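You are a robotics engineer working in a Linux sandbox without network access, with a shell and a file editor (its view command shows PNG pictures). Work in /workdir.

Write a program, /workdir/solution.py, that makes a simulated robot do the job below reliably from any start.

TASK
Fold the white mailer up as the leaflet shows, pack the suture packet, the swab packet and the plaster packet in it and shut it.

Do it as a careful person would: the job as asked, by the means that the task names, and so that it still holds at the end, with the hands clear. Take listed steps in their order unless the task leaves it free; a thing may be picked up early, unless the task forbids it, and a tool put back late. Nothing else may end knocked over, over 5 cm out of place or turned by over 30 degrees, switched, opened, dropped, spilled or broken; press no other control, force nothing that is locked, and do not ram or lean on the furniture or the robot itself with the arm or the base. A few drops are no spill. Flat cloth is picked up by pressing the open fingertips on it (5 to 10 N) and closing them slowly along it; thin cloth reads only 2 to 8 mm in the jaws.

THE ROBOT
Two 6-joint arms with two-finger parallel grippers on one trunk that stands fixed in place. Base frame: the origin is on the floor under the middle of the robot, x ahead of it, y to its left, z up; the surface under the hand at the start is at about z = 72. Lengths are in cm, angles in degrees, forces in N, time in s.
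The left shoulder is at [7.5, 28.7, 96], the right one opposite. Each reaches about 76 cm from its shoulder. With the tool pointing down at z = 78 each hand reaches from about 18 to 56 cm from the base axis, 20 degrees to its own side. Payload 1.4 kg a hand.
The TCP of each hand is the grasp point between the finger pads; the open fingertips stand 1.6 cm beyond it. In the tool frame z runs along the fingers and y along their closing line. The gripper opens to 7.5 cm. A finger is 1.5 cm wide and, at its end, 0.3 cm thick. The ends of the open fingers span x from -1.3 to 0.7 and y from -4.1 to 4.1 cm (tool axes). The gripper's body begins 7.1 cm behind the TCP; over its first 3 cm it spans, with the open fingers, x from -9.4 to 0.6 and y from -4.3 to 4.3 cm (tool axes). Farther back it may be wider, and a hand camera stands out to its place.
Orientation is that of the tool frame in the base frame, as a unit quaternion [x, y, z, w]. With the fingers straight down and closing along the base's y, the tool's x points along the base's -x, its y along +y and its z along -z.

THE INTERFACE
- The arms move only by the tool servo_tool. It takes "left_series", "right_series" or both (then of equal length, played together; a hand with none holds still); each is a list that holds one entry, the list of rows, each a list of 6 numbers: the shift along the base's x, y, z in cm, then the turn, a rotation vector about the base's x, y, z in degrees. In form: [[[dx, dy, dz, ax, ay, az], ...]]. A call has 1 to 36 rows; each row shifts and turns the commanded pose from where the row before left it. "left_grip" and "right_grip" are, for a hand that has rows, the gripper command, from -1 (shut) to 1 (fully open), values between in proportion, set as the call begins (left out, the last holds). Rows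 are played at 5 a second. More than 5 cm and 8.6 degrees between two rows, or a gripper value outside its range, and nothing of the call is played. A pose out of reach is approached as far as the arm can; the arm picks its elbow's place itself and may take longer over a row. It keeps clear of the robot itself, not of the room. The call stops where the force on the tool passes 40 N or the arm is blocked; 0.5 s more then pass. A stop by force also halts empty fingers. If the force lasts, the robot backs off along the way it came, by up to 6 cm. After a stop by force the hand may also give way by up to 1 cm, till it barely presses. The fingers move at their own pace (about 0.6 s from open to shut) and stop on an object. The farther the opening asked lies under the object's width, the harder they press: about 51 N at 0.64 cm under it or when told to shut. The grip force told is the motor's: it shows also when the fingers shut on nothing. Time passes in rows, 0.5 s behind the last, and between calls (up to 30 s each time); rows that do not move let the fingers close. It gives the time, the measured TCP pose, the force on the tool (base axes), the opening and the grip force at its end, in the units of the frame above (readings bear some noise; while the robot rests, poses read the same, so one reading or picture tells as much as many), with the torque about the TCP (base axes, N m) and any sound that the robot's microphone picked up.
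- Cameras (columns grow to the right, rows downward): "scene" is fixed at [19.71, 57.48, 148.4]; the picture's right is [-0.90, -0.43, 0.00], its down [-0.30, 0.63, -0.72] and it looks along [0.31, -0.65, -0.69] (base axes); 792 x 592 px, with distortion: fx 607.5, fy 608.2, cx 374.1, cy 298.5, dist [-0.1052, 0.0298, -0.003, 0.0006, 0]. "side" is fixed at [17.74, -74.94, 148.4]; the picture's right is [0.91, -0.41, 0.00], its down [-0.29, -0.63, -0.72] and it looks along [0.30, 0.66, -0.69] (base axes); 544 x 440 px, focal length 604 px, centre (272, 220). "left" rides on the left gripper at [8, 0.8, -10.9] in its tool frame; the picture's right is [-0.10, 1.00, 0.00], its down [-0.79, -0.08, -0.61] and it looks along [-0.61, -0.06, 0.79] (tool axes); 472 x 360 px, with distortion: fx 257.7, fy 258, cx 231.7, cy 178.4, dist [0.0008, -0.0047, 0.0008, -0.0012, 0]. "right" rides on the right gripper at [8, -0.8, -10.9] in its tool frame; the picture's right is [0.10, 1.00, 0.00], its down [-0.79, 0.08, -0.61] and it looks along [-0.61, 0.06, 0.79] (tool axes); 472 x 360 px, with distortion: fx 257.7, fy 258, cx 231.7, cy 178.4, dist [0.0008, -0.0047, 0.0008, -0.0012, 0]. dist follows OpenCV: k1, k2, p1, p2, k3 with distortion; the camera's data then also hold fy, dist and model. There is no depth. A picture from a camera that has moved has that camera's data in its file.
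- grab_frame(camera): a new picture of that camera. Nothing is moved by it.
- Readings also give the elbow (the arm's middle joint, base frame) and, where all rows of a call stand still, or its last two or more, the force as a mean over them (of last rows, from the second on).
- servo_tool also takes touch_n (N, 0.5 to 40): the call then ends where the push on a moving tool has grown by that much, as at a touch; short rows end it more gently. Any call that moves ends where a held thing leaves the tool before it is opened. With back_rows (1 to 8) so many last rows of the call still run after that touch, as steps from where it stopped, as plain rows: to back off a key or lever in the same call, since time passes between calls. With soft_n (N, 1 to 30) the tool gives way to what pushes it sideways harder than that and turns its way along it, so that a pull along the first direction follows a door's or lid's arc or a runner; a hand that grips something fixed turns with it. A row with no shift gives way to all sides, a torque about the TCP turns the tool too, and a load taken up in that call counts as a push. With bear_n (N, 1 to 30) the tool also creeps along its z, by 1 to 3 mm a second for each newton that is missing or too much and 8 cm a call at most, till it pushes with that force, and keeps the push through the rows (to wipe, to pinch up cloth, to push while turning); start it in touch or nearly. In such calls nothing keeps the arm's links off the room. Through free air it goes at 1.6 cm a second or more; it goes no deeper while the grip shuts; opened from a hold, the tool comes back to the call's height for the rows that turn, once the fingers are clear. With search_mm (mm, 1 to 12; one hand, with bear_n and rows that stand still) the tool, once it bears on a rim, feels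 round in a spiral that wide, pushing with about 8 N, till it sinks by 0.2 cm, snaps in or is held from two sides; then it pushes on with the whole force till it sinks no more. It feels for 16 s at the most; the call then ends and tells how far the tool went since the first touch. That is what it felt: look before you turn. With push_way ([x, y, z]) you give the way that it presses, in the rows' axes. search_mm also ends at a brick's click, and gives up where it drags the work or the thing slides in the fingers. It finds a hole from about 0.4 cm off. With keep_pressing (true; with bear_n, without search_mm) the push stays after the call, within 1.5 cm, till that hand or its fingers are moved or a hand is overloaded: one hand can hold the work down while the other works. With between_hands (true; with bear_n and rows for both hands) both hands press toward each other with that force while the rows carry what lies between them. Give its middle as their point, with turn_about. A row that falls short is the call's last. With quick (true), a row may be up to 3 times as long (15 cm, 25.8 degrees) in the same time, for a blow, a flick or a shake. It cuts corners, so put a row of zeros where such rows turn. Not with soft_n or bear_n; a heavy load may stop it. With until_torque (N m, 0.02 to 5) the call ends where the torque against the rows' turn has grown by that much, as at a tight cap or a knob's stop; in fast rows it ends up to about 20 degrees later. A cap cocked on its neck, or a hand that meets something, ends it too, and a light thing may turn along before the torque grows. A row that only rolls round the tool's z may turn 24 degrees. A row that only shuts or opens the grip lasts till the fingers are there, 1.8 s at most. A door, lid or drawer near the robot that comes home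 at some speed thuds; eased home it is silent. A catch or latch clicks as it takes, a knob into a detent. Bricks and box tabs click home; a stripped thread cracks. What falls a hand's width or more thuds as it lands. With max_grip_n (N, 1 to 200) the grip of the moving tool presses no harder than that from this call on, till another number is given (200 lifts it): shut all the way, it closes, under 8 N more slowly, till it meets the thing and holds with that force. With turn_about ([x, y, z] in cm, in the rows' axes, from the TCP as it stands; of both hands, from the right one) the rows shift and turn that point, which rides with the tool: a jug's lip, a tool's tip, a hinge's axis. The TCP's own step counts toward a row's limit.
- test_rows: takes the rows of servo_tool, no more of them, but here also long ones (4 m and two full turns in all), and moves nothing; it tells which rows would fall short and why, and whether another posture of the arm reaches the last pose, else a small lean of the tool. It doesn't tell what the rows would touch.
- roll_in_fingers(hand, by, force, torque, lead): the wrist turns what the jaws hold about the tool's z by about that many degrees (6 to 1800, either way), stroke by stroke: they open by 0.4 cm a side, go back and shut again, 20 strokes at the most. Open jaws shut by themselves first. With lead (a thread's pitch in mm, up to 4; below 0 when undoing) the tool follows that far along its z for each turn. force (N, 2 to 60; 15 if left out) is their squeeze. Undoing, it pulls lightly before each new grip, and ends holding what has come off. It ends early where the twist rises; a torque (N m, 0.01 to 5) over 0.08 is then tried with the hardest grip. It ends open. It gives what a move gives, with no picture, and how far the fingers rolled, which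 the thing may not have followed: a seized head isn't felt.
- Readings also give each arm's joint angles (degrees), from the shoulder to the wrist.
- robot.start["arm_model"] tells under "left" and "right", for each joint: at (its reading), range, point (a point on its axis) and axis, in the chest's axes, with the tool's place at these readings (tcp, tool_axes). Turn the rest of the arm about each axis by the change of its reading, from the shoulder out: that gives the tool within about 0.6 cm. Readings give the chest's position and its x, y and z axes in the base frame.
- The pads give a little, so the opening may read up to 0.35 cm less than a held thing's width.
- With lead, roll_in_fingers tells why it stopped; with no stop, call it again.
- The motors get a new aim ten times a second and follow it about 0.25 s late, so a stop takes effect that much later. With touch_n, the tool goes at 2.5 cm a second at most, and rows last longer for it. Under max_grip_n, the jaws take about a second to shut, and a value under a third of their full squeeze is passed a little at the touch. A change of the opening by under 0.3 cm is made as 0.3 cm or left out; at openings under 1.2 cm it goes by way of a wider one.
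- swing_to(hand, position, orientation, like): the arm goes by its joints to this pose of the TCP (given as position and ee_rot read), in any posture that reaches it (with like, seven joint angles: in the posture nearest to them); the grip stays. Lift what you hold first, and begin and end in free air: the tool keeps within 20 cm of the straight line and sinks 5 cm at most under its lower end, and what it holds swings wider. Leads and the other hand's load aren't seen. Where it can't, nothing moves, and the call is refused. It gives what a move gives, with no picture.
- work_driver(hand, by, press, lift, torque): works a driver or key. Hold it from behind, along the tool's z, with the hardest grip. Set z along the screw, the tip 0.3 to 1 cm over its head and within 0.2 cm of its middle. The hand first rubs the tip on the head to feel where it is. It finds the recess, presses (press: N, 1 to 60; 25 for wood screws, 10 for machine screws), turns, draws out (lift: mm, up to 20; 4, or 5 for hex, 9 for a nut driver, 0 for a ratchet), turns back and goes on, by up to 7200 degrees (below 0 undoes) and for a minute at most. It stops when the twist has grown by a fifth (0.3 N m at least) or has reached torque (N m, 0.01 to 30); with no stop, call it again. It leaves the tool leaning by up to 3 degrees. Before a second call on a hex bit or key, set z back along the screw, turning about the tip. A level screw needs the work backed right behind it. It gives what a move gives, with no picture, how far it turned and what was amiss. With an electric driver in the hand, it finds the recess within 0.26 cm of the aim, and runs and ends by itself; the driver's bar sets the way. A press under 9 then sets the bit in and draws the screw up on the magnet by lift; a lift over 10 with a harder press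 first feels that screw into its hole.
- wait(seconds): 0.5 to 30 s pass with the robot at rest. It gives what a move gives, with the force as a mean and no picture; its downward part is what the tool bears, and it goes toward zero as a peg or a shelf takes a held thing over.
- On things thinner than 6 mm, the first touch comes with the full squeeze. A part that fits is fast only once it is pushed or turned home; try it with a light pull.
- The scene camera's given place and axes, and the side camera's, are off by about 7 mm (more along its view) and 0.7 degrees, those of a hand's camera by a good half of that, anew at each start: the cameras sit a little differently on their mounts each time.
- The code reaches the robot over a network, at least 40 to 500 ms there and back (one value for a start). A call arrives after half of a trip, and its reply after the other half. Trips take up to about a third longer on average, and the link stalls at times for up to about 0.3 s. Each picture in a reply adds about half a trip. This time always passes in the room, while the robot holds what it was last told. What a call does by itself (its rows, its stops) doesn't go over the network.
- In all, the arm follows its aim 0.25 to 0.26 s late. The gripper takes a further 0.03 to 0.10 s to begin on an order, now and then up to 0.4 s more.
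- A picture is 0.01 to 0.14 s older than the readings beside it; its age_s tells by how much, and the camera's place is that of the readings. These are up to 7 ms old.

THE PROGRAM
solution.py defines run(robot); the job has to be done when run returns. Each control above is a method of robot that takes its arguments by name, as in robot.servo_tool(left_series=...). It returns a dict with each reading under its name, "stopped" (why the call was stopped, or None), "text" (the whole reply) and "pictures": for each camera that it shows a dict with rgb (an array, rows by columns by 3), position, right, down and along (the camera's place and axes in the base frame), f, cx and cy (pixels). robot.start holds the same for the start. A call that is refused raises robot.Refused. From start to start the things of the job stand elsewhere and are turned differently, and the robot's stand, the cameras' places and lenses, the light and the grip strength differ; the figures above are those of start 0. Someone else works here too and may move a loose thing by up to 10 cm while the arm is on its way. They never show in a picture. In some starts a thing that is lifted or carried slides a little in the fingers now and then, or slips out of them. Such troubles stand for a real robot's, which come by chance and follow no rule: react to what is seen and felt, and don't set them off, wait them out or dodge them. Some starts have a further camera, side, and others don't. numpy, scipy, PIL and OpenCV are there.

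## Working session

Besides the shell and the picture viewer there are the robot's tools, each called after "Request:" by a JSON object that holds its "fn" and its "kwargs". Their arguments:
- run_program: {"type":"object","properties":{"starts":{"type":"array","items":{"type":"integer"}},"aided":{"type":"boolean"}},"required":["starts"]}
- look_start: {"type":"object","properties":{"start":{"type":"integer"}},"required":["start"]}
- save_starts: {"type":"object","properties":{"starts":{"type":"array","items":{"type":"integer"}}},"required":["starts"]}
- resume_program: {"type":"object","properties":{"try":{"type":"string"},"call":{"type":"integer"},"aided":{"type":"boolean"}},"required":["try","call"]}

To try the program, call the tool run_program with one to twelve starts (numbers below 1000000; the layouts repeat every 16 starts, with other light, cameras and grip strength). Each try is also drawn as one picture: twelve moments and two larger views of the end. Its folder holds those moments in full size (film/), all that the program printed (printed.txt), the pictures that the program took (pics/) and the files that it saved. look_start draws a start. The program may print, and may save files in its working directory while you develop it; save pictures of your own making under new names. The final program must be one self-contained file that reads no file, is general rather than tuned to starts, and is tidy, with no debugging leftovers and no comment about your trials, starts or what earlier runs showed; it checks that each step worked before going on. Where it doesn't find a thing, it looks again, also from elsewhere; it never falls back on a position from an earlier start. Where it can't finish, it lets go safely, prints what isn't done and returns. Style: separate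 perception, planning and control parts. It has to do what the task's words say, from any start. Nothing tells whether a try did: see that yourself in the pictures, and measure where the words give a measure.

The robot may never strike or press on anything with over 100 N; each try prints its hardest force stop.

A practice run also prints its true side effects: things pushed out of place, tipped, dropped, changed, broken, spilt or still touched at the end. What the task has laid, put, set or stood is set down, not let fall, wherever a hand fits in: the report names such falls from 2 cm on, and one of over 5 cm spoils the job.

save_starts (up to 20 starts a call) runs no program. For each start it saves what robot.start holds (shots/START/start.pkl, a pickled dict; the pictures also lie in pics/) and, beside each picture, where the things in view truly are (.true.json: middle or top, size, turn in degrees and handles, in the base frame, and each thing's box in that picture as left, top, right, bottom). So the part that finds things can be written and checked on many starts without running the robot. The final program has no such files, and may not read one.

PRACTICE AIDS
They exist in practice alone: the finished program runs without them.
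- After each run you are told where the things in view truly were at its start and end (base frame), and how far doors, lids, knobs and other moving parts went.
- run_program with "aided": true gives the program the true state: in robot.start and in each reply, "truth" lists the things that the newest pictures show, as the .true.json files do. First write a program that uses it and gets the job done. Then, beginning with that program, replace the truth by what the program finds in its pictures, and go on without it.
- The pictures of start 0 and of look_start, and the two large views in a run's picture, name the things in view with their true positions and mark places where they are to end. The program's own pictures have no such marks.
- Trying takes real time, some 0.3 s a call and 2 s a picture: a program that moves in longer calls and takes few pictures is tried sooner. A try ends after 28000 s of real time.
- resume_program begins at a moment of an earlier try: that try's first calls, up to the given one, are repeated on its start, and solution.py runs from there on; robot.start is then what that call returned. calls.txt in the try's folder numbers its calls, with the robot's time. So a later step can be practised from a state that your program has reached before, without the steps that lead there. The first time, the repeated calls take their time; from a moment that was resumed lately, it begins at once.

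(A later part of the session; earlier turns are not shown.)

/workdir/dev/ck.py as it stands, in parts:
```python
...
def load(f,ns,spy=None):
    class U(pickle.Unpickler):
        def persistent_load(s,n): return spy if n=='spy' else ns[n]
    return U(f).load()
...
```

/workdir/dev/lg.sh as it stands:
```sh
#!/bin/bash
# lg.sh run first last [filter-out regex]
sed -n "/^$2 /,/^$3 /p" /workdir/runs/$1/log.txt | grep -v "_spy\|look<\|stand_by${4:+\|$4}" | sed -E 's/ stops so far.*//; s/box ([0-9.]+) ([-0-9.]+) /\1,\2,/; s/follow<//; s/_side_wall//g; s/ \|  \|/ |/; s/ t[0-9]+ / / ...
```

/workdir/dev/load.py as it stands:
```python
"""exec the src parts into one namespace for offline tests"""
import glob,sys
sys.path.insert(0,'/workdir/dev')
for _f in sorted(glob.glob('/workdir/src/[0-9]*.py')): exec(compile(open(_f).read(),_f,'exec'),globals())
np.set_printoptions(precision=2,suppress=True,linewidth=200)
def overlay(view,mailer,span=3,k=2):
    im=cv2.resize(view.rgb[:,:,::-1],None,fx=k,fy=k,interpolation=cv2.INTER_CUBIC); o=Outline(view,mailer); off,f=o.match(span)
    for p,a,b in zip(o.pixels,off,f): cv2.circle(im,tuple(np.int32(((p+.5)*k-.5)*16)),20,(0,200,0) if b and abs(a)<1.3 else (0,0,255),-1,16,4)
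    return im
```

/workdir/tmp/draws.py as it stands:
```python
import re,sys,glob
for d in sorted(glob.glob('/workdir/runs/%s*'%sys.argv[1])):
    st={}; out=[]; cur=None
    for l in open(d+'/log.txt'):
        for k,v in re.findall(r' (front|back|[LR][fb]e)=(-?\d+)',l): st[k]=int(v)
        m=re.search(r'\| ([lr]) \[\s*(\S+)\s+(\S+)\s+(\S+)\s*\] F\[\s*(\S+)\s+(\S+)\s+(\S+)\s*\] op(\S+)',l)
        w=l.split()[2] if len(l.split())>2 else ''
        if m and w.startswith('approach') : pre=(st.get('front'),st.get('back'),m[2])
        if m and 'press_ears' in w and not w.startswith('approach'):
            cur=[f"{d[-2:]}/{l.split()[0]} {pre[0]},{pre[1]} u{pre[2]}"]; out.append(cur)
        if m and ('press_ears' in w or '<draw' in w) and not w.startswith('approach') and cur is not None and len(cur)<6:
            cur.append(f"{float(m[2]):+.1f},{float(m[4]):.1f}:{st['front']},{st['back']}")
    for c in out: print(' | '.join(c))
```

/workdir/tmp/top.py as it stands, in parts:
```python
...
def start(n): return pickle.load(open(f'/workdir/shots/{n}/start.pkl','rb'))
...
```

```bash
cd /workdir; sed -n '/^363 /,/^366 /p' runs/053_start36/log.txt | cut -c1-150; sed -i "s/w=l.split()\[2\] if len(l.split())>2 else ''/w=l.split()[2].replace('follow<','') if len(l.split())>2 else ''/; s/'<draw' in w/w.startswith('draw<')/" tmp/draws.py; python3 tmp/draws.py 053
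```

```text
363 t1072 follow<approach box 41.9 -0.4 1 |  | l [0.  9.7 7.6] F[ 3 -1 -2] op7.4 stops so far:7
364 t1074 follow<press_ears box 41.9 -0.4 1 |  | l [-0.2  9.6  6.2] F[  3  -1 -11] op7.3 stops so far:7
365 t1075 follow<draw box 41.9 -0.4 1 | back=79 | l [-0.2  9.5  6.2] F[  4  -5 -21] op6.4 stops so far:7
366 t1076 follow<draw box 41.9 -0.4 1 | back=84 | l [-0.2  9.4  6.1] F[  6  -6 -22] op5.4 stops so far:7
33/262 69,60 u0.8 | +1.7,6.0:78,52
33/270 78,78 u0. | -0.9,6.2:78,78
33/312 75,75 u-0. | +0.4,6.3:75,72
33/320 77,77 u-0.2 | -0.8,6.2:77,77
34/248 74,61 u1. | +2.0,6.1:84,50
34/305 65,63 u0.5 | +1.1,6.4:75,53
34/313 80,78 u-0.1 | -0.4,6.4:83,75
34/361 77,75 u0.2 | +1.5,6.4:77,63
35/223 70,59 u0.6 | +0.7,6.3:74,54
35/231 75,78 u-0.3 | -0.8,6.3:75,78
35/264 76,77 u0. | +0.7,6.3:76,72
35/272 76,73 u0.1 | -0.2,6.4:76,73
36/354 70,59 u0.6 | +0.9,6.1:76,53
36/364 78,77 u0. | -0.2,6.2:78,77
36/372 78,77 u0.2 | +0.1,6.2:78,77
36/391 78,77 u0.4 | +0.5,6.2:78,74
36/399 78,77 u0.1 | -0.6,6.3:78,77
36/407 78,77 u-0. | -0.1,6.3:78,77
36/426 78,77 u0.2 | +0.4,6.1:78,77
36/434 78,77 u0.2 | -0.5,6.2:78,77
36/442 78,77 u-0.1 | -0.2,6.2:78,77
36/461 78,77 u0.3 | +0.6,6.2:78,74
36/469 78,77 u0.1 | -0.4,6.2:78,77
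36/477 78,77 u0. | -0.3,6.2:78,77
36/496 78,77 u0.1 | +0.5,6.2:78,73
36/504 78,78 u0.2 | -0.4,6.3:78,78
36/512 78,77 u0.3 | +0.1,6.2:78,77
36/531 78,77 u0.2 | +0.5,6.2:78,72
36/539 78,74 u0.3 | -0.0,6.2:78,74
36/547 78,77 u0.1 | -0.1,6.2:78,77
37/236 67,60 u0.5 | +1.4,6.3:78,50
37/244 78,60 u0.6 | +1.2,6.2:81,52
37/252 77,14 u3.9 | +3.5,3.0:77,14
37/319 70,15 u3.5 | +3.5,5.6:70,15
37/327 70,12 u3.4 | +3.0,3.1:70,12
37/335 70,11 u4.3 | +4.2,3.6:70,11
38/304 75,62 u1.1 | +1.9,6.3:83,53
38/314 83,78 u0.1 | +0.5,6.4:87,73
38/358 82,78 u0.7 | +1.1,6.5:87,74
38/372 82,78 u0.1 | +0.7,6.5:86,73
38/380 82,80 u0.3 | +0.5,6.5:87,76
38/409 79,76 u0.3 | +1.0,6.5:87,69
38/417 82,68 u0.7 | +0.9,6.4:88,65
38/425 82,78 u0.7 | +0.9,6.4:87,73
38/444 82,76 u1.1 | +1.3,6.5:87,71
38/452 79,78 u-0.2 | -0.4,6.4:79,78
38/460 82,78 u0.5 | +0.7,6.4:86,75
38/485 82,78 u0.7 | +1.2,6.5:88,73
38/520 83,91 u-0. | -0.3,6.3:83,91
39/249 70,59 u0.8 | +1.2,6.2:77,53
39/257 77,76 u0.3 | +0.9,6.1:77,68
40/272 70,57 u0.6 | +1.2,6.2:75,52
40/280 78,77 u-0.4 | -0.4,6.3:78,74
40/288 78,76 u0.4 | +0.3,6.3:78,73
40/307 78,77 u0.3 | +0.9,6.2:78,72
40/315 78,72 u0.3 | +0.2,6.3:78,69
40/323 78,76 u0.3 | +0.1,6.3:78,76
40/342 78,76 u0.4 | +0.9,6.2:78,71
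40/350 78,70 u0.3 | +0.2,6.3:78,70
40/358 75,76 u0.2 | +0.1,6.3:75,76
40/377 75,76 u0.2 | +0.9,6.2:75,71
40/385 75,75 u-0.2 | -0.6,6.4:75,75
43/272 71,61 u0.4 | +0.8,6.2:75,56
43/280 79,78 u-0.3 | -0.7,6.3:79,78
45/246 71,59 u1. | +1.7,6.2:79,51
45/254 76,77 u-0.2 | -0.6,6.3:76,77
45/297 76,74 u0.5 | +1.2,6.3:79,67
45/305 79,69 u0.5 | +0.3,6.3:79,69
45/370 78,74 u0.3 | +1.0,6.3:83,64
45/378 80,61 u1. | +0.9,6.3:80,58
45/386 75,76 u-0.1 | -0.6,6.3:75,76
45/405 78,76 u0.4 | +1.3,6.2:78,70
45/413 78,75 u0.1 | -0.4,6.3:78,75
45/421 78,76 u0.4 | +0.4,6.3:81,74
45/440 78,70 u0.7 | +1.8,6.1:78,59
45/448 78,62 u1.1 | +0.9,6.2:81,59
45/456 75,76 u-0.4 | -0.8,6.4:75,76
45/485 78,74 u0.5 | +0.7,6.3:78,69
45/493 76,75 u-0.1 | -0.5,6.4:76,75
46/299 70,60 u0.4 | +1.2,6.3:78,51
46/307 75,74 u-0.3 | -0.5,6.4:75,74
46/345 76,74 u-0.1 | +0.3,6.4:76,74
46/353 76,67 u0.3 | +0.2,6.3:79,67
```

```bash
cd /workdir; sed -i "s/w.startswith('draw<')/w=='draw'/" tmp/draws.py; python3 tmp/draws.py 053 | grep -v "^37\|^34/3" | awk -F'|' '{print}' | cut -c1-110
```

```text
33/262 69,60 u0.8 | +1.7,6.0:78,52 | +2.5,5.7:78,52 | +2.7,5.8:78,56 | +3.1,6.0:78,60
33/270 78,78 u0. | -0.9,6.2:78,78 | -0.9,6.1:81,78 | -0.9,6.0:87,80 | -0.9,5.9:92,80 | -1.3,5.7:92,85
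33/312 75,75 u-0. | +0.4,6.3:75,72 | +1.2,6.2:77,69 | +1.1,6.1:77,73 | +1.1,6.1:77,77
33/320 77,77 u-0.2 | -0.8,6.2:77,77 | -0.7,6.2:83,77 | -0.7,6.0:89,83 | -0.6,5.9:93,86 | -1.0,5.8:89,90
34/248 74,61 u1. | +2.0,6.1:84,50 | +6.5,1.6:84,50
35/223 70,59 u0.6 | +0.7,6.3:74,54 | +0.8,6.1:78,60 | +0.4,6.0:78,73 | -0.5,5.4:75,90
35/231 75,78 u-0.3 | -0.8,6.3:75,78 | -0.6,6.4:81,78 | -0.4,6.2:88,81 | -0.6,6.0:92,84 | -1.0,5.9:92,87
35/264 76,77 u0. | +0.7,6.3:76,72 | +2.0,6.2:76,66 | +2.2,6.3:76,66 | +2.3,6.3:76,70
35/272 76,73 u0.1 | -0.2,6.4:76,73 | -0.3,6.3:83,76 | -0.1,6.1:83,81 | -0.3,5.9:83,88 | -0.3,5.6:88,92
36/354 70,59 u0.6 | +0.9,6.1:76,53 | +1.4,5.9:76,56 | +1.3,5.9:76,61 | -0.6,5.3:80,91 | -0.6,4.8:78,91
36/364 78,77 u0. | -0.2,6.2:78,77 | -0.2,6.2:78,79 | -0.2,6.1:78,84 | -0.5,5.9:78,91
36/372 78,77 u0.2 | +0.1,6.2:78,77 | +0.2,6.1:78,77 | +0.3,6.1:78,82 | -0.1,5.9:78,91
36/391 78,77 u0.4 | +0.5,6.2:78,74 | +0.9,6.2:78,74 | +1.0,6.1:78,77 | +0.9,6.0:78,82
36/399 78,77 u0.1 | -0.6,6.3:78,77 | -0.7,6.2:80,81 | -0.8,6.1:83,87 | -0.8,5.9:78,91
36/407 78,77 u-0. | -0.1,6.3:78,77 | -0.1,6.2:78,77 | -0.2,6.1:78,84 | -0.4,5.9:78,91
36/426 78,77 u0.2 | +0.4,6.1:78,77 | +0.7,6.1:78,77 | +0.7,6.0:78,80 | +0.7,5.9:78,85
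36/434 78,77 u0.2 | -0.5,6.2:78,77 | -0.7,6.2:81,82 | -0.8,6.1:84,88 | -0.7,5.9:78,92
36/442 78,77 u-0.1 | -0.2,6.2:78,77 | -0.1,6.2:78,77 | +0.0,6.2:78,81 | -0.6,5.9:78,91
36/461 78,77 u0.3 | +0.6,6.2:78,74 | +1.1,6.1:78,74 | +1.2,6.1:78,74 | +1.2,6.1:78,79
36/469 78,77 u0.1 | -0.4,6.2:78,77 | -0.6,6.2:80,83 | -0.7,6.0:84,89 | -0.6,5.9:78,92
36/477 78,77 u0. | -0.3,6.2:78,77 | -0.2,6.2:78,77 | -0.2,6.1:78,81 | -0.7,5.9:78,91
36/496 78,77 u0.1 | +0.5,6.2:78,73 | +1.1,6.0:78,73 | +1.2,6.1:78,73 | +1.2,6.1:78,78
36/504 78,78 u0.2 | -0.4,6.3:78,78 | -0.5,6.2:80,82 | -0.6,6.0:83,87 | -0.6,5.9:78,92
36/512 78,77 u0.3 | +0.1,6.2:78,77 | +0.2,6.2:78,77 | +0.2,6.1:78,81 | -0.2,5.9:78,91
36/531 78,77 u0.2 | +0.5,6.2:78,72 | +1.1,6.1:78,69 | +1.4,6.1:78,69 | +1.4,6.1:78,74
36/539 78,74 u0.3 | -0.0,6.2:78,74 | -0.2,6.2:78,79 | -0.5,6.0:78,87 | -0.5,5.8:78,92
36/547 78,77 u0.1 | -0.1,6.2:78,77 | -0.0,6.1:78,77 | -0.0,6.1:78,83 | -0.4,5.9:78,91
38/304 75,62 u1.1 | +1.9,6.3:83,53 | +1.9,6.2:83,57 | +2.0,6.2:83,61 | +0.4,5.8:83,87 | +0.4,5.2:83,92
38/314 83,78 u0.1 | +0.5,6.4:87,73 | +0.5,6.4:92,73 | +0.3,6.4:92,79 | -0.1,6.2:92,79 | -0.7,6.2:89,84
38/358 82,78 u0.7 | +1.1,6.5:87,74 | +1.2,6.4:87,74 | +1.2,6.4:82,80 | +0.9,6.2:82,86 | +0.7,6.0:82,92
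38/372 82,78 u0.1 | +0.7,6.5:86,73 | +0.7,6.4:93,73 | +0.6,6.4:93,80 | +0.3,6.3:93,80
38/380 82,80 u0.3 | +0.5,6.5:87,76 | +0.6,6.5:93,76 | +0.3,6.5:93,81 | +0.1,6.3:93,81
38/409 79,76 u0.3 | +1.0,6.5:87,69 | +1.4,6.3:91,66 | +2.1,6.2:82,66 | +2.3,6.3:82,68
38/417 82,68 u0.7 | +0.9,6.4:88,65 | +0.9,6.4:93,68 | +0.3,6.3:93,78 | -0.0,6.2:93,78
38/425 82,78 u0.7 | +0.9,6.4:87,73 | +1.2,6.5:91,73 | +1.6,6.3:82,73 | +1.7,6.3:82,76
38/444 82,76 u1.1 | +1.3,6.5:87,71 | +1.7,6.2:87,68 | +1.8,6.2:82,71 | +2.1,6.4:82,74
38/452 79,78 u-0.2 | -0.4,6.4:79,78 | -0.1,6.4:88,75 | +0.0,6.4:92,78 | -0.4,6.3:92,78
38/460 82,78 u0.5 | +0.7,6.4:86,75 | +0.8,6.4:93,75 | +0.6,6.3:87,80 | +0.7,6.3:84,84 | +0.4,6.1:82,93
38/485 82,78 u0.7 | +1.2,6.5:88,73 | +1.4,6.4:88,73 | +1.3,6.3:82,79 | +0.9,6.2:82,87 | +0.9,6.1:82,91
38/520 83,91 u-0. | -0.3,6.3:83,91 | -0.2,6.3:89,89 | -0.2,6.2:91,89 | -0.3,6.2:91,89 | -0.1,6.3:91,89
39/249 70,59 u0.8 | +1.2,6.2:77,53 | +1.5,5.9:77,57 | +0.6,5.8:77,76 | -0.1,5.0:77,93
39/257 77,76 u0.3 | +0.9,6.1:77,68 | +2.8,5.7:77,64 | +6.8,1.5:77,37 | +6.5,1.3:77,37
40/272 70,57 u0.6 | +1.2,6.2:75,52 | +1.6,5.9:78,52 | +1.7,6.0:78,61 | -0.4,5.3:78,92
40/280 78,77 u-0.4 | -0.4,6.3:78,74 | -0.1,6.3:83,74 | -0.1,6.2:78,79 | -0.2,6.0:78,86
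40/288 78,76 u0.4 | +0.3,6.3:78,73 | +1.1,6.2:78,70 | +1.2,6.2:78,73 | +1.2,6.2:78,77
40/307 78,77 u0.3 | +0.9,6.2:78,72 | +1.9,6.1:78,67 | +2.1,6.0:78,67 | +2.2,6.1:78,72
40/315 78,72 u0.3 | +0.2,6.3:78,69 | +0.4,6.2:80,69 | +0.5,6.1:78,75 | -0.4,5.9:78,90
40/323 78,76 u0.3 | +0.1,6.3:78,76 | +0.5,6.3:78,76 | +0.7,6.2:78,76 | +0.5,6.1:78,83
40/342 78,76 u0.4 | +0.9,6.2:78,71 | +1.7,6.1:78,68 | +2.1,6.1:78,68 | +2.4,6.1:78,68
40/350 78,70 u0.3 | +0.2,6.3:78,70 | +0.2,6.3:80,70 | +0.1,6.1:78,76 | -0.3,5.9:78,88
40/358 75,76 u0.2 | +0.1,6.3:75,76 | +0.3,6.3:75,76 | +0.3,6.2:75,82 | -0.1,6.0:75,91
40/377 75,76 u0.2 | +0.9,6.2:75,71 | +1.5,6.2:75,71 | +1.8,6.1:75,71 | +1.9,6.2:75,75
40/385 75,75 u-0.2 | -0.6,6.4:75,75 | -0.7,6.4:80,79 | -0.7,6.2:86,84 | -0.7,5.9:91,87 | -1.1,5.9:86,90
43/272 71,61 u0.4 | +0.8,6.2:75,56 | +1.2,6.0:79,56 | +1.3,6.0:79,63 | -0.2,5.4:79,91
43/280 79,78 u-0.3 | -0.7,6.3:79,78 | -0.8,6.3:83,78 | -0.7,6.2:88,81 | -0.8,6.0:91,81 | -1.2,5.9:89,81
45/246 71,59 u1. | +1.7,6.2:79,51 | +2.0,5.9:79,53 | +2.2,5.9:79,58 | -0.2,5.2:79,92
45/254 76,77 u-0.2 | -0.6,6.3:76,77 | -0.1,6.3:87,72 | -0.2,6.1:91,80 | -0.6,5.9:91,80 | -1.1,5.8:88,86
45/297 76,74 u0.5 | +1.2,6.3:79,67 | +2.1,6.1:79,62 | +2.4,5.9:79,62 | +2.7,6.1:79,66
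45/305 79,69 u0.5 | +0.3,6.3:79,69 | +0.4,6.2:85,69 | +0.5,6.1:82,76 | +0.1,5.8:82,87 | +0.1,5.6:84,90
45/370 78,74 u0.3 | +1.0,6.3:83,64 | +2.1,5.9:80,58 | +2.6,5.9:80,58 | +3.0,6.0:80,58
45/378 80,61 u1. | +0.9,6.3:80,58 | +1.1,6.0:83,60 | +0.9,6.0:79,70 | +0.3,5.7:79,83
45/386 75,76 u-0.1 | -0.6,6.3:75,76 | -0.5,6.3:82,79 | -0.4,6.1:88,82 | -0.4,5.9:93,82
45/405 78,76 u0.4 | +1.3,6.2:78,70 | +1.9,6.2:78,70 | +2.1,6.2:78,70 | +2.1,6.2:78,75
45/413 78,75 u0.1 | -0.4,6.3:78,75 | -0.2,6.3:86,75 | -0.2,6.1:92,80 | -0.5,6.0:92,80
45/421 78,76 u0.4 | +0.4,6.3:81,74 | +1.4,6.2:81,67 | +1.9,6.1:78,67 | +2.0,6.2:78,70
45/440 78,70 u0.7 | +1.8,6.1:78,59 | +2.4,5.8:78,59 | +2.8,5.8:78,59 | +3.2,6.0:78,59
45/448 78,62 u1.1 | +0.9,6.2:81,59 | +1.3,6.0:81,59 | +0.7,5.9:78,72 | +0.0,5.5:75,87
45/456 75,76 u-0.4 | -0.8,6.4:75,76 | -0.7,6.3:81,76 | -0.5,6.1:90,80 | -0.7,5.9:93,80
45/485 78,74 u0.5 | +0.7,6.3:78,69 | +1.4,6.1:78,66 | +1.4,6.2:78,70 | +1.5,6.1:78,75
45/493 76,75 u-0.1 | -0.5,6.4:76,75 | -0.3,6.3:84,75 | -0.3,6.2:90,81 | -0.4,6.0:93,81 | -0.9,5.9:90,83
46/299 70,60 u0.4 | +1.2,6.3:78,51 | +1.8,6.0:78,53 | +1.9,6.0:78,59 | -0.4,5.2:75,93
46/307 75,74 u-0.3 | -0.5,6.4:75,74 | -0.4,6.3:83,76 | -0.4,6.1:88,81 | -0.4,5.9:92,87
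46/345 76,74 u-0.1 | +0.3,6.4:76,74 | +1.3,6.2:76,66 | +2.0,6.1:76,66 | +2.2,6.2:76,69
46/353 76,67 u0.3 | +0.2,6.3:79,67 | +0.2,6.1:84,67 | +0.1,5.9:82,76 | -0.1,5.8:80,85 | -0.4,5.3:86,92
```

```bash
cd /workdir; for r in 33 34 35 36 38 39 40 43 45 46; do echo "$r front: $(grep -o ' front=[0-9]*' runs/053_start$r/log.txt | cut -d= -f2 | head -32 | tr '\n' ' ')"; echo "   back: $(grep -o ' back=[0-9]*' runs/053_start$r/log.txt | cut -d= -f2 | head -16 | tr '\n' ' ')"; done; grep -n "MARK" runs/053_start36/log.txt | tail -22 | cut -d: -f2- | tr '\n' ';'
```

```text
33 front: 53 23 38 51 67 80 99 116 121 99 70 119 135 77 74 68 76 69 78 81 87 92 88 86 77 75 77 83 89 93 89 
   back: 9 72 122 143 107 77 75 64 60 52 56 60 78 80 85 87 
34 front: 13 68 32 50 67 83 99 115 131 138 115 88 81 79 74 78 74 84 74 77 80 61 65 75 80 83 88 91 82 77 
   back: 43 10 70 122 143 106 78 76 64 61 50 55 63 53 78 75 
35 front: 55 25 40 51 62 82 100 119 126 134 112 82 77 74 69 75 70 74 78 75 81 88 92 88 78 76 83 88 84 87 89 
   back: 41 10 70 122 143 107 77 75 62 59 54 60 73 90 78 81 
36 front: 52 22 25 35 45 55 25 38 50 57 66 32 34 52 68 84 100 74 51 85 99 108 116 123 133 109 100 72 89 72 123 135 
   back: 43 10 71 120 143 106 77 74 63 59 53 56 61 91 77 79 
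38 front: 53 22 25 36 45 54 65 73 83 46 68 85 100 116 124 134 139 116 86 81 79 73 80 75 83 87 92 89 86 82 87 82 
   back: 44 10 74 126 143 78 65 62 53 57 61 87 92 78 73 79 
39 front: 54 24 30 45 60 80 98 115 120 131 111 81 77 74 70 75 70 77 64 
   back: 41 10 70 121 142 106 76 73 61 59 53 57 76 93 76 68 
40 front: 52 22 34 45 57 68 79 101 113 123 128 107 76 70 120 136 77 67 62 72 69 76 70 75 78 83 78 80 78 80 78 75 
   back: 43 10 70 120 142 106 76 74 60 57 52 61 92 77 74 79 
43 front: 58 26 40 52 69 83 100 117 125 106 74 71 121 136 78 69 76 71 75 79 83 88 91 89 91 88 91 
   back: 43 10 74 125 143 107 78 66 61 56 63 91 78 81 87 91 
45 front: 54 24 56 75 92 108 123 129 134 112 82 78 76 70 76 71 79 76 87 91 88 79 76 79 85 82 84 89 91 78 83 80 
   back: 40 9 71 121 142 107 76 62 59 51 53 58 92 77 72 80 
46 front: 54 22 37 48 56 66 75 85 47 84 100 109 113 123 100 89 67 65 117 135 76 69 74 70 78 75 83 88 92 83 76 79 
   back: 43 10 72 121 137 106 74 72 60 51 53 59 93 74 76 81 
112 MARK laying the mailer straight;123 MARK laying the mailer straight;136 MARK laying the mailer straight;151 MARK laying the mailer straight;167 MARK laying the mailer straight;183 MARK laying the mailer straight;200 MARK laying the mailer straight;212 MARK laying the mailer straight;233 MARK creasing an inner wall;244 MARK raising the front wall;256 MARK raising the back wall;283 MARK folding the ears in;283 MARK laying the mailer straight;314 MARK folding the ears in;335 MARK locking a side wall;335 MARK raising a side wall;387 MARK locking a side wall;422 MARK locking a side wall;457 MARK locking a side wall;492 MARK locking a side wall;527 MARK locking a side wall;562 MARK end;
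```

```bash
cd /workdir; grep -h -o "[a-z]* hand out of reach.*" runs/053_start*/log.txt | sed -E 's/ stops so far.*//' | cut -c1-260 | sort | uniq -c | sort -rn | head -14; echo; W=150 dev/lg.sh 053_start47 50 80
```

```text
     11 left hand out of reach, approached as far as the arm can:row 1 (row 1: the arm would meet the robot's body; short by 0.2 cm and 5.0 degrees)
      5 left hand out of reach, approached as far as the arm can:row 1 (row 1: the arm would meet the robot's body; short by 3.8 cm and 2.0 degrees)
      5 left hand out of reach, approached as far as the arm can:row 1 (row 1: the arm would meet the robot's body; short by 2.8 cm and 1.0 degrees)
      5 left hand out of reach, approached as far as the arm can:row 1 (row 1: the arm would meet the robot's body; short by 1.5 cm and 1.0 degrees)
      4 left hand out of reach, approached as far as the arm can:row 1 (row 1: the arm would meet the robot's body; short by 2.7 cm and 2.0 degrees)
      4 left hand out of reach, approached as far as the arm can:row 1 (row 1: the arm would meet the robot's body; short by 2.7 cm and 1.0 degrees)
      3 left hand out of reach, approached as far as the arm can:row 1 (row 1: the arm would meet the robot's body; short by 3.7 cm and 2.0 degrees)
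      3 left hand out of reach, approached as far as the arm can:row 1 (row 1: the arm would meet the robot's body; short by 3.0 cm and 2.0 degrees)
      2 left hand out of reach, approached as far as the arm can:row 1 (row 1: the arm would meet the robot's body; short by 2.6 cm and 1.0 degrees)
      2 left hand out of reach, approached as far as the arm can:row 1 (row 1: the arm would meet the robot's body; short by 1.8 cm and 1.0 degrees)
      2 left hand out of reach, approached as far as the arm can:row 1 (row 1: the arm would meet the robot's body; short by 1.6 cm and 1.0 degrees)
      2 left hand out of reach, approached as far as the arm can:row 1 (row 1: the arm would meet the robot's body; short by 0.3 cm and 5.0 degrees)
      1 right hand out of reach, approached as far as the arm can:row 3 (row 3: the arm can't take that pose from this posture; short by 1.3 cm and 1.0 degrees)
      1 right hand out of reach, approached as far as the arm can:row 1 (row 1: the arm can't take that pose from this posture; short by 0.5 cm and 0.0 degrees)

54 SEEN 2v 1.5s 0.98/531 [34.6 6.6 0. ] 
54 BEARINGS off [0.6 -0.3 0. ] station [36. 0. 0.] ['scene', 'side'] sut 0.8 swa 0.8 pla 0.6
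cal [-0.4 0.7 0.2 1.2 -2.9 1.8 -0.3 0. -0. -0.5 -0.2 -0. 1.3 0.2 -0.5 -0.3 -1.3 0.4]
cal [0. 0.2 0.2 -4.3 0.7 -0.9 -0.2 0.2 0. 0.4 0.4 -0.1 -1.3 -0.2 -0.2 0.7 -0.9 0. ]
54 MARK creasing an inner wall
54 MARK laying the mailer straight
54 MARK moving the plaster packet aside
55 swing<look_from 34.6,6.6,0 | r [-0.5 29.9 8.9] F[0 1 -1] op7.5
57 approach 34.6,6.6,0 | r [0.4 30.7 4. ] F[0 0 -2] op7.5
58 take_packet 34.6,6.6,0 | r [1.1 31.2 1. ] F[3 0 -1] op7.5
59 grip<take_packet 34.6,6.6,0 | r [1.4 31.1 1. ] F[2 0 -2] op4.1 g11
60 take_packet 34.6,6.6,0 | r [1.7 31.1 5.3] F[0 -1 2] op4.1 g11
61 approach 34.6,6.6,0 | r [-3.1 41.1 5.3] F[-3 0 1] op4.1 g11
62 set_down 34.6,6.6,0 | r [-3.2 41.1 1.1] F[0 1 -1] op4.1 g11
63 grip<set_down 34.6,6.6,0 | r [-3.2 41. 1.1] F[1 1 -2] op7.5
64 set_down 34.6,6.6,0 | r [-4.4 41.1 10.3] F[0 1 2] op7.5
65 swing<move_aside 34.6,6.6,0 | r [-4.3 39.8 23.9] F[4 0 2] op7.5
68 SEEN 2v 1.4s 0.98/529 d 0.04 -0.01 -0.0 
68 MARK laying the mailer straight
69 swing<make_room_for 34.6,6.6,0 | r [-4.5 39.7 23.9] F[3 1 1] op7.5
70 swing<pinch_fold 34.6,6.6,0 | l [-8.4 5.5 7.9] F[-1 -1 -2] op7.5
71 approach 34.6,6.6,0 | l [-4.7 5.5 1.8] F[0 -1 -2] op7.5
72 pinch_fold 34.6,6.6,0 | l [-5. 6.1 0.1] F[-5 1 -26] op7.4 left hand out of reach, approached as far as the arm can:row 9 (row 9: the arm would meet
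72 TROUBLE a hand fell short of its pose
73 back_off 34.6,6.6,0 | l [-9.3 5.8 -0.3] F[-5 0 -26] op7.4
74 back_off 34.6,6.6,0 | l [-9.3 5.9 -0.3] F[-6 1 -21] op7.4 left hand out of reach, approached as far as the arm can:row 1 (row 1: the arm would meet
75 back_off 34.6,6.6,0 | l [-9.4 5.8 -0.3] F[-6 2 -20] op7.4 left hand out of reach, approached as far as the arm can:row 1 (row 1: the arm would meet
79 SEEN 2v 1.8s 0.94/270 d -0.32 0.12 0.3 
79 MARK laying the mailer straight
80 swing<make_room_for 34.6,6.6,0 | r [-4.8 39.3 24.1] F[4 1 3] op7.5
```

```bash
cd /workdir; W=170 dev/lg.sh 053_start36 40 212 'look\|swing<let\|take_pack\|set_down' | grep -v "^[0-9]* pinch_fold\|^[0-9]* back_off" | cut -c1-170 | head -90
```

```text
54 SEEN 2v 1.4s 0.99/558 [49.8 -14.7 -176.1] 
54 BEARINGS off [-0.9 -0.2 -0.1] station [36. 0. 0.] ['scene', 'side'] sut 1.3 swa 1.1 pla 0.8
cal [-0.6 0.5 0.1 2.7 -2.9 3.2 -0.5 -0.1 0.5 0.2 0. -0. -0.3 0.4 -0.6 -0.2 -1. 0.6]
cal [0.2 0.4 0.3 2.4 0.7 -0.5 0.4 0.2 -0.1 0.2 -0.4 -0.1 0.3 -0.4 0. 0.1 -0.6 0.2]
54 MARK creasing an inner wall
54 MARK laying the mailer straight
54 MARK moving the suture packet aside
57 approach 49.8,-14.7,-176 | l [0.9 -43.4 4.2] F[0 1 -2] op7.5
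61 approach 49.8,-14.7,-176 | l [-5.1 -46.9 5.4] F[-5 1 0] op4.7 g10
65 swing<move_aside 49.8,-14.7,-176 | l [16.5 -48.9 24.2] F[3 -1 0] op7.5
65 MARK moving the swab packet aside
68 approach 49.8,-14.7,-176 | l [-6.8 -27.8 4.2] F[-7 3 0] op7.5
72 approach 49.8,-14.7,-176 | l [7.9 -50.5 5. ] F[4 -1 2] op5.3 g9
76 swing<move_aside 49.8,-14.7,-176 | l [16.6 -49. 24.1] F[-1 1 2] op7.5
79 SEEN 2v 1.6s 0.99/556 d 0.03 -0.05 0.0 
79 MARK laying the mailer straight
80 swing<make_room_for 49.8,-14.7,-176 | l [16.4 -48.8 24.1] F[3 -2 0] op7.5
81 swing<pinch_fold 49.8,-14.7,-176 | r [-8.8 -5.6 7. ] F[-5 1 2] op7.5
82 approach 49.8,-14.7,-176 | r [-5.6 -5.5 7.4] F[-14 2 1] op7.5 right hand out of reach, approached as far as the arm can:row 1 (row 1: the arm can't take that pose from
82 TROUBLE a hand fell short of its pose
89 SEEN 2v 2.3s 0.99/565 d -0.02 -0.02 0.1 
89 MARK laying the mailer straight
90 swing<make_room_for 49.8,-14.7,-176 | l [16.9 -49.1 24.3] F[2 -1 -1] op7.5
91 swing<pinch_fold 49.8,-14.7,-176 | r [-10.2 -5.4 8.3] F[-5 1 0] op7.5
92 approach 49.8,-14.7,-176 | r [-2.8 -5.6 0.8] F[-23 2 -3] op7.5
93 TROUBLE stopped in row 10 arm was blocked (hand on something outside); the commanded pose is now the measured one
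100 SEEN 2v 2.2s 0.99/570 d -0.04 0.08 0.0 
100 MARK laying the mailer straight
101 swing<make_room_for 49.7,-14.6,-176 | l [16.6 -48.8 24.2] F[3 -1 -1] op7.5
102 swing<pinch_fold 49.7,-14.6,-176 | r [-10.7 -5.2 10.1] F[-4 0 0] op7.5
103 approach 49.7,-14.6,-176 | r [-3.1 -5.5 1.2] F[-12 0 1] op7.5
105 TROUBLE the right hand can't reach [56. -19. 72.]
112 SEEN 2v 2.2s 0.99/537 d 0.00 0.04 0.7 
112 MARK laying the mailer straight
113 swing<make_room_for 47.1,-14.9,180 | l [17.4 -48. 24.3] F[3 1 -1] op7.5
114 swing<pinch_fold 47.1,-14.9,180 | r [-4.9 -6.7 3.4] F[-8 2 -1] op7.5
115 approach 47.1,-14.9,180 | r [-2.9 -6.4 1.3] F[-5 2 -8] op7.5
116 TROUBLE stopped in row 10 arm was blocked (hand on something outside); the commanded pose is now the measured one
123 SEEN 2v 1.9s 0.99/556 d -0.05 0.11 -0.1 
123 MARK laying the mailer straight
124 swing<make_room_for 47.5,-14.6,-179 | l [16.7 -47.9 24.2] F[3 0 -1] op7.5
125 swing<pinch_fold 47.5,-14.6,-179 | r [-8.3 -5.7 7.2] F[-5 1 0] op7.5
126 approach 47.5,-14.6,-179 | r [-4.6 -5.6 1.5] F[-1 1 -3] op7.5
129 TROUBLE stopped in row 16 arm was blocked (hand on something outside); the commanded pose is now the measured one
136 SEEN 2v 1.5s 0.99/544 d -0.12 0.02 0.8 
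136 MARK laying the mailer straight
137 swing<make_room_for 46.4,-14.3,179 | l [17.3 -47. 24.2] F[4 0 0] op7.5
138 swing<pinch_fold 46.4,-14.3,179 | r [-7.8 -5.4 7.8] F[-7 2 0] op7.5
139 approach 46.4,-14.3,179 | r [-4.3 -5.4 1.6] F[-1 0 -2] op7.5
144 TROUBLE stopped in row 4 arm was blocked (hand on something outside); the commanded pose is now the measured one
151 SEEN 2v 1.4s 0.99/536 d 0.06 0.07 0.2 
151 MARK laying the mailer straight
152 swing<make_room_for 46.0,-14.2,179 | l [17. -46.9 23.9] F[-1 -1 2] op7.5
153 swing<pinch_fold 46.0,-14.2,179 | r [-7.6 -5.6 8.1] F[-7 2 0] op7.5
154 approach 46.0,-14.2,179 | r [-3.8 -5.5 1.9] F[-1 1 -2] op7.5
160 TROUBLE stopped in row 4 arm was blocked (hand on something outside); the commanded pose is now the measured one
167 SEEN 2v 1.4s 0.98/671 d 0.06 0.07 0.3 
167 MARK laying the mailer straight
168 swing<make_room_for 44.8,-14.0,176 | l [18.2 -45.9 24.1] F[0 0 1] op7.5
169 swing<pinch_fold 44.8,-14.0,176 | r [-7.2 -5.7 8. ] F[-5 2 0] op7.5
170 approach 44.8,-14.0,176 | r [-3.6 -5.5 1.9] F[0 0 -3] op7.5
176 TROUBLE stopped in row 4 arm was blocked (hand on something outside); the commanded pose is now the measured one
183 SEEN 2v 7.7s 0.83/664 d -0.04 -0.05 0.8 
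183 MARK laying the mailer straight
184 swing<make_room_for 41.5,-13.3,172 | l [18. -44.2 24. ] F[-1 0 3] op7.5
185 swing<pinch_fold 41.5,-13.3,172 | r [-6.5 5.8 8. ] F[-6 5 0] op7.5
186 approach 41.5,-13.3,172 | r [-3.2 6. 1.8] F[0 -1 -2] op7.5
193 TROUBLE stopped in row 4 arm was blocked; the commanded pose is now the measured one
200 SEEN 2v 38.6s 0.95/521 d -0.00 -0.03 0.6 
200 MARK laying the mailer straight
201 swing<make_room_for 37.9,-13.7,173 | l [13.8 -45.4 23.8] F[-3 -1 2] op7.5
202 swing<slide 37.9,-13.7,173 | r [-6.1 4.1 11.6] F[-4 3 1] op5.0
203 approach 37.9,-13.7,173 | r [-6.6 3.8 3.8] F[0 0 -2] op5.0
204 grip<slide 38.6,-13.7,172 | front=89 | r [-5.4 3.8 3.8] F[1 1 -4] op0.3 g26
205 slide 43.3,-5.7,115 | r [-5.9 3.8 3.9] F[0 -5 1] op0.3 g26
206 slide 35.5,-2.3,24 | r [-5.6 3.8 4.1] F[2 -1 -2] op0.3 g26
207 grip<slide 35.5,-2.2,23 | front=72 | r [-5.5 3.9 4.1] F[2 -2 -1] op5.0
208 slide 35.5,-2.2,23 | r [-5.8 4.1 12.1] F[0 0 2] op5.0
```

```bash
cd /workdir; W=210 dev/lg.sh 053_start36 80 194 'look\|back_off\|make_room\|SEEN\|MARK\|TROUBLE' | sed -E 's/out of reach, approached as far as the arm can//; s/the commanded pose is now the measured one//' | cut -c1-170 | sed -n '1,12p;24,62p'; grep -h "^72 " runs/053_start47/log.txt | head -1 | cut -c100-330; python3 - <<'E'
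import pickle
s=pickle.load(open('/workdir/shots/4/start.pkl','rb')); print(s['arm_model']['right']['range'], s['right_joint angles'])
E
```

```text
81 swing<pinch_fold 49.8,-14.7,-176 | r [-8.8 -5.6 7. ] F[-5 1 2] op7.5
82 approach 49.8,-14.7,-176 | r [-5.6 -5.5 7.4] F[-14 2 1] op7.5 right hand :row 1 (row 1: the arm can't take that pose from this posture; short by 0.5 cm and 0.0 d
91 swing<pinch_fold 49.8,-14.7,-176 | r [-10.2 -5.4 8.3] F[-5 1 0] op7.5
92 approach 49.8,-14.7,-176 | r [-2.8 -5.6 0.8] F[-23 2 -3] op7.5
93 pinch_fold 49.8,-14.6,-176 | r [-3.7 -5.5 1.1] F[-16 1 -6] op7.5 STOP 10 arm was blocked (hand on something outside); 
102 swing<pinch_fold 49.7,-14.6,-176 | r [-10.7 -5.2 10.1] F[-4 0 0] op7.5
103 approach 49.7,-14.6,-176 | r [-3.1 -5.5 1.2] F[-12 0 1] op7.5
104 pinch_fold 49.7,-14.6,-176 | r [-2.9 -5.5 0.7] F[0 1 -20] op7.5
105 pinch_fold 49.7,-14.7,-177 | r [-8.4 -5.5 0.2] F[-2 0 -18] op0.0
114 swing<pinch_fold 47.1,-14.9,180 | r [-4.9 -6.7 3.4] F[-8 2 -1] op7.5
115 approach 47.1,-14.9,180 | r [-2.9 -6.4 1.3] F[-5 2 -8] op7.5
116 pinch_fold 47.5,-14.6,-179 | r [-2.6 -6.3 1.6] F[-6 1 -3] op7.5 STOP 10 arm was blocked (hand on something outside); 
144 pinch_fold 46.2,-14.3,179 | front=55 | r [-5.1 -5.2 0.7] F[2 1 -4] op5.8 g2 STOP 4 arm was blocked (hand on something outside); 
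153 swing<pinch_fold 46.0,-14.2,179 | r [-7.6 -5.6 8.1] F[-7 2 0] op7.5
154 approach 46.0,-14.2,179 | r [-3.8 -5.5 1.9] F[-1 1 -2] op7.5
155 pinch_fold 45.9,-14.2,179 | r [-3.4 -5.4 -0. ] F[2 1 -27] op7.5
156 pinch_fold 45.9,-14.2,179 | r [-3.3 -5.4 0. ] F[5 1 -21] op7.3 g7
157 pinch_fold 45.9,-14.2,179 | front=38 | r [-3.4 -5.3 0. ] F[3 0 -20] op7.0 g8
158 pinch_fold 45.9,-14.2,179 | front=50 | r [-3.8 -5.3 0.1] F[3 1 -16] op6.3 g6
159 pinch_fold 45.7,-14.2,178 | front=57 | r [-4.6 -5.3 0.1] F[5 0 -15] op5.5 g3
160 pinch_fold 45.2,-14.0,176 | front=66 | r [-5.7 -5.4 1. ] F[-1 2 -6] op5.0 g11 STOP 4 arm was blocked (hand on something outside); 
169 swing<pinch_fold 44.8,-14.0,176 | r [-7.2 -5.7 8. ] F[-5 2 0] op7.5
170 approach 44.8,-14.0,176 | r [-3.6 -5.5 1.9] F[0 0 -3] op7.5
171 pinch_fold 44.8,-14.0,176 | r [-3.1 -5.3 0. ] F[1 0 -26] op7.5
172 pinch_fold 44.8,-14.0,176 | front=34 | r [-3.1 -5.3 0. ] F[4 1 -22] op7.1 g7
173 pinch_fold 44.8,-14.0,176 | front=52 | r [-3.1 -5.2 0.1] F[3 0 -21] op6.3 g2
174 pinch_fold 44.8,-14.0,176 | front=68 | r [-3.2 -5.2 0.1] F[3 -1 -20] op5.5
175 pinch_fold 44.8,-14.0,176 | front=84 | r [-3.2 -5.2 0.1] F[3 1 -18] op4.6
176 pinch_fold 44.8,-14.0,176 | front=100 | r [-4. -5.1 0.9] F[-1 1 -6] op3.7 g1 STOP 4 arm was blocked (hand on something outside); 
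185 swing<pinch_fold 41.5,-13.3,172 | r [-6.5 5.8 8. ] F[-6 5 0] op7.5
186 approach 41.5,-13.3,172 | r [-3.2 6. 1.8] F[0 -1 -2] op7.5
187 pinch_fold 41.5,-13.3,172 | r [-2.9 5.6 0.1] F[0 -1 -26] op7.5
188 pinch_fold 41.5,-13.3,172 | front=85 | r [-3. 5.5 0.1] F[-3 -1 -22] op2.7 g6
189 pinch_fold 41.5,-13.3,172 | front=99 | r [-2.6 5.5 0.1] F[3 -3 -21] op2.5 g8
190 pinch_fold 41.5,-13.3,172 | front=108 | r [-2.6 5.3 0.1] F[3 -2 -20] op2.4 g8
191 pinch_fold 41.4,-13.3,172 | front=116 | r [-3.3 5.2 0.3] F[1 0 -17] op1.6 g4
192 pinch_fold 41.1,-13.2,172 | front=123 | r [-4. 5.1 0.4] F[3 -1 -16] op0.8
193 pinch_fold 40.9,-13.2,173 | front=133 | r [-5. 5.3 1.2] F[1 0 -3] op0.3 g18 STOP 4 arm was blocked; 
 of reach, approached as far as the arm can:row 9 (row 9: the arm would meet the robot's body; short by 0.5 cm and 1.0 degrees)
[[-148.0, 173.0], [-88.0, 118.0], [0.0, 0.0], [2.0, 175.0], [-88.0, 88.0], [2.0, 178.0], [-118.0, 118.0]] [14.5, 11.0, 0.0, 94.9, 73.8, 90.6, 14.2]
```

```bash
cd /workdir; W=200 dev/lg.sh 053_start47 72 110 'look\|SEEN\|MARK\|TROUBLE\|make_room' | sed -E 's/out of reach, approached as far as the arm can//; s/the commanded pose is now the measured one//' | cut -c1-170 | head -12; ls runs/053_start47/film runs/053_start47/pics | head -40 | tr '\n' ' '; sed -n 70,78p runs/053_start47/calls.txt | cut -c1-300
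```

```text
72 pinch_fold 34.6,6.6,0 | l [-5. 6.1 0.1] F[-5 1 -26] op7.4 left hand :row 9 (row 9: the arm would meet the robot's body; short by 0.5 cm and 1.0 degrees
73 back_off 34.6,6.6,0 | l [-9.3 5.8 -0.3] F[-5 0 -26] op7.4
74 back_off 34.6,6.6,0 | l [-9.3 5.9 -0.3] F[-6 1 -21] op7.4 left hand :row 1 (row 1: the arm would meet the robot's body; short by 1.3 cm and 1.0 degrees
75 back_off 34.6,6.6,0 | l [-9.4 5.8 -0.3] F[-6 2 -20] op7.4 left hand :row 1 (row 1: the arm would meet the robot's body; short by 2.8 cm and 1.0 degrees
81 swing<pinch_fold 34.6,6.6,0 | l [-9.3 5.8 -0.3] F[-6 1 -21] op7.4 left hand :row 1 (row 1: the arm would meet the robot's body; short by 3.7 cm and 2.0
82 back_off 34.6,6.6,0 | l [-9.3 5.8 -0.3] F[-6 1 -19] op7.4
83 back_off 34.6,6.6,0 | l [-9.3 5.9 -0.3] F[-6 2 -19] op7.4 left hand :row 1 (row 1: the arm would meet the robot's body; short by 1.5 cm and 1.0 degrees
84 back_off 34.6,6.6,0 | l [-9.4 5.8 -0.3] F[-6 2 -19] op7.4 left hand :row 1 (row 1: the arm would meet the robot's body; short by 2.7 cm and 1.0 degrees
90 swing<pinch_fold 34.6,6.6,0 | l [-9.3 5.9 -0.3] F[-6 2 -19] op7.4 left hand :row 1 (row 1: the arm would meet the robot's body; short by 3.8 cm and 2.0
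91 back_off 34.6,6.6,0 | l [-9.2 5.8 -0.3] F[-6 2 -20] op7.4
92 back_off 34.6,6.6,0 | l [-9.3 5.8 -0.3] F[-6 3 -19] op7.4 left hand :row 1 (row 1: the arm would meet the robot's body; short by 1.9 cm and 1.0 degrees
93 back_off 34.6,6.6,0 | l [-9.3 5.8 -0.3] F[-8 2 -19] op7.4 left hand :row 1 (row 1: the arm would meet the robot's body; short by 2.8 cm and 1.0 degrees
runs/053_start47/film: 00_0s.png 01_16s.png 02_36s.png 03_60s.png 04_87s.png 05_98s.png 06_123s.png 07_150s.png 08_188s.png 09_253s.png 10_301s.png 11_329s.png  runs/053_start47/pics: 000_left.json 000_left.png 000_right.json 000_right.png 000_scene.json 000_scene.png 000_side.json 000_side.png 002_scene.json 002_scene.png 003_side.json 003_side.png 006_left.json 006_left.png 008_left.json 008_left.png 011_left.json 011_left.png 013_left.json 013_left.png 016_left.json 016_left.png 019_left.json 019_left.png 021_left.json 70 149.9 s servo_tool
71 154.2 s servo_tool
72 156.7 s servo_tool
73 157.7 s servo_tool
74 158.5 s servo_tool
75 159.3 s servo_tool
76 163.6 s servo_tool
77 164.5 s servo_tool
78 164.7 s grab_frame
```

View /workdir/runs/053_start47/film/09_253s.png

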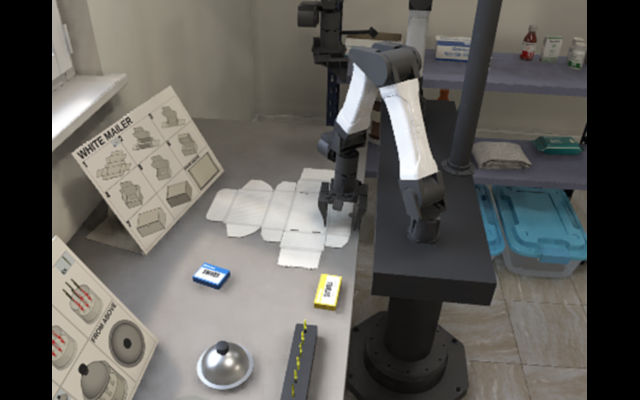

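```bash
cd /workdir; cat tmp/r4.py | head -30; cat dev/vw.py; cat build.py; cat tmp/ed1.py
```

```text
import sys; sys.path.insert(0,'/workdir/dev')
from kinbot import *
ideal()
for pose in eval(sys.argv[1]):
    bot=KinBot(3); job=Job(bot); crew=job.crew; crew.look=lambda c:None; job.is_in_place=lambda:True
    job.mailer=Mailer(*pose,{k:0 if k in(LID,TUCK) or 'wing' in k else 90 for k in CREASES}); job.station=np.array(pose)
    def survey(*s): job.mailer=refolded(job.mailer.with_folds(job.stirred),{}); job.stirred={}
    job.survey=survey; job.check_hold=lambda *a:0; bot.hold=dict(left=.3,right=.3)
    crew.swing(*map(parked,SIDES)); job.stand_by(*SIDES); log=[]
    try:
        for side in SIDES:
            for pitch in (0,25): bot.label='put'; job.put_in(side,PACKETS[0],pitch); job.look_inside(side); job.stand_by(side)
        bot.label='shut'; job.shut()
    except (Trouble,GiveUp) as e: log.append(f'FAIL {e}')
    print(pose,*log,{k:float(v) for k,v in bot.guard.items() if v<1.5},flush=True)
"""logged views: vs=views('045_start3') -> list of (call, camera, View, true mailer, job mailer, packets)"""
from load import *
import load,ck
def revive(w):
    rgb=cv2.imdecode(w.rgb,1); v=View(dict(rgb=rgb,f=1,cx=0,cy=0,position=w.position,right=w.axes[0],down=w.axes[1],along=w.axes[2]))
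    for k,x in w.__dict__.items():
        if x is not None and k not in('rgb','hidden'): setattr(v,k,x)
    if getattr(w,'hidden',None) is not None and w.hidden.ndim==1: v.hidden=np.unpackbits(w.hidden)[:v.grey.size].reshape(v.grey.shape); v.blocked|=v.hidden
    return v
def views(run):
    return [(n,c,revive(w),*r) for n,c,w,*r in ck.load_all(f'/workdir/runs/{run}/views.pkl',load.__dict__)]
"""python3 build.py [experiment.py]: solution.py from src/ (with the dev hooks and an experiment if given)."""
import glob,sys
s=''.join(open(f).read().rstrip('\n')+'\n\n\n' for f in sorted(glob.glob('/workdir/src/[0-9]*.py'))).rstrip('\n')+'\n'
if len(sys.argv)>1: s+=open('/workdir/dev/hooks.py').read()+'\n'+open(sys.argv[1]).read()
open('/workdir/solution.py','w').write(s)
import re
def sub(f,a,b,n=1):
    s=open(f).read(); assert s.count(a)>=1,(f,a); assert n==0 or s.count(a)==n,(f,a,s.count(a)); open(f,'w').write(s.replace(a,b))
def between(f,a,b,new):
    s=open(f).read(); i=s.index(a); j=s.index(b,i) if b else len(s); open(f,'w').write(s[:i]+new+s[j:])
```

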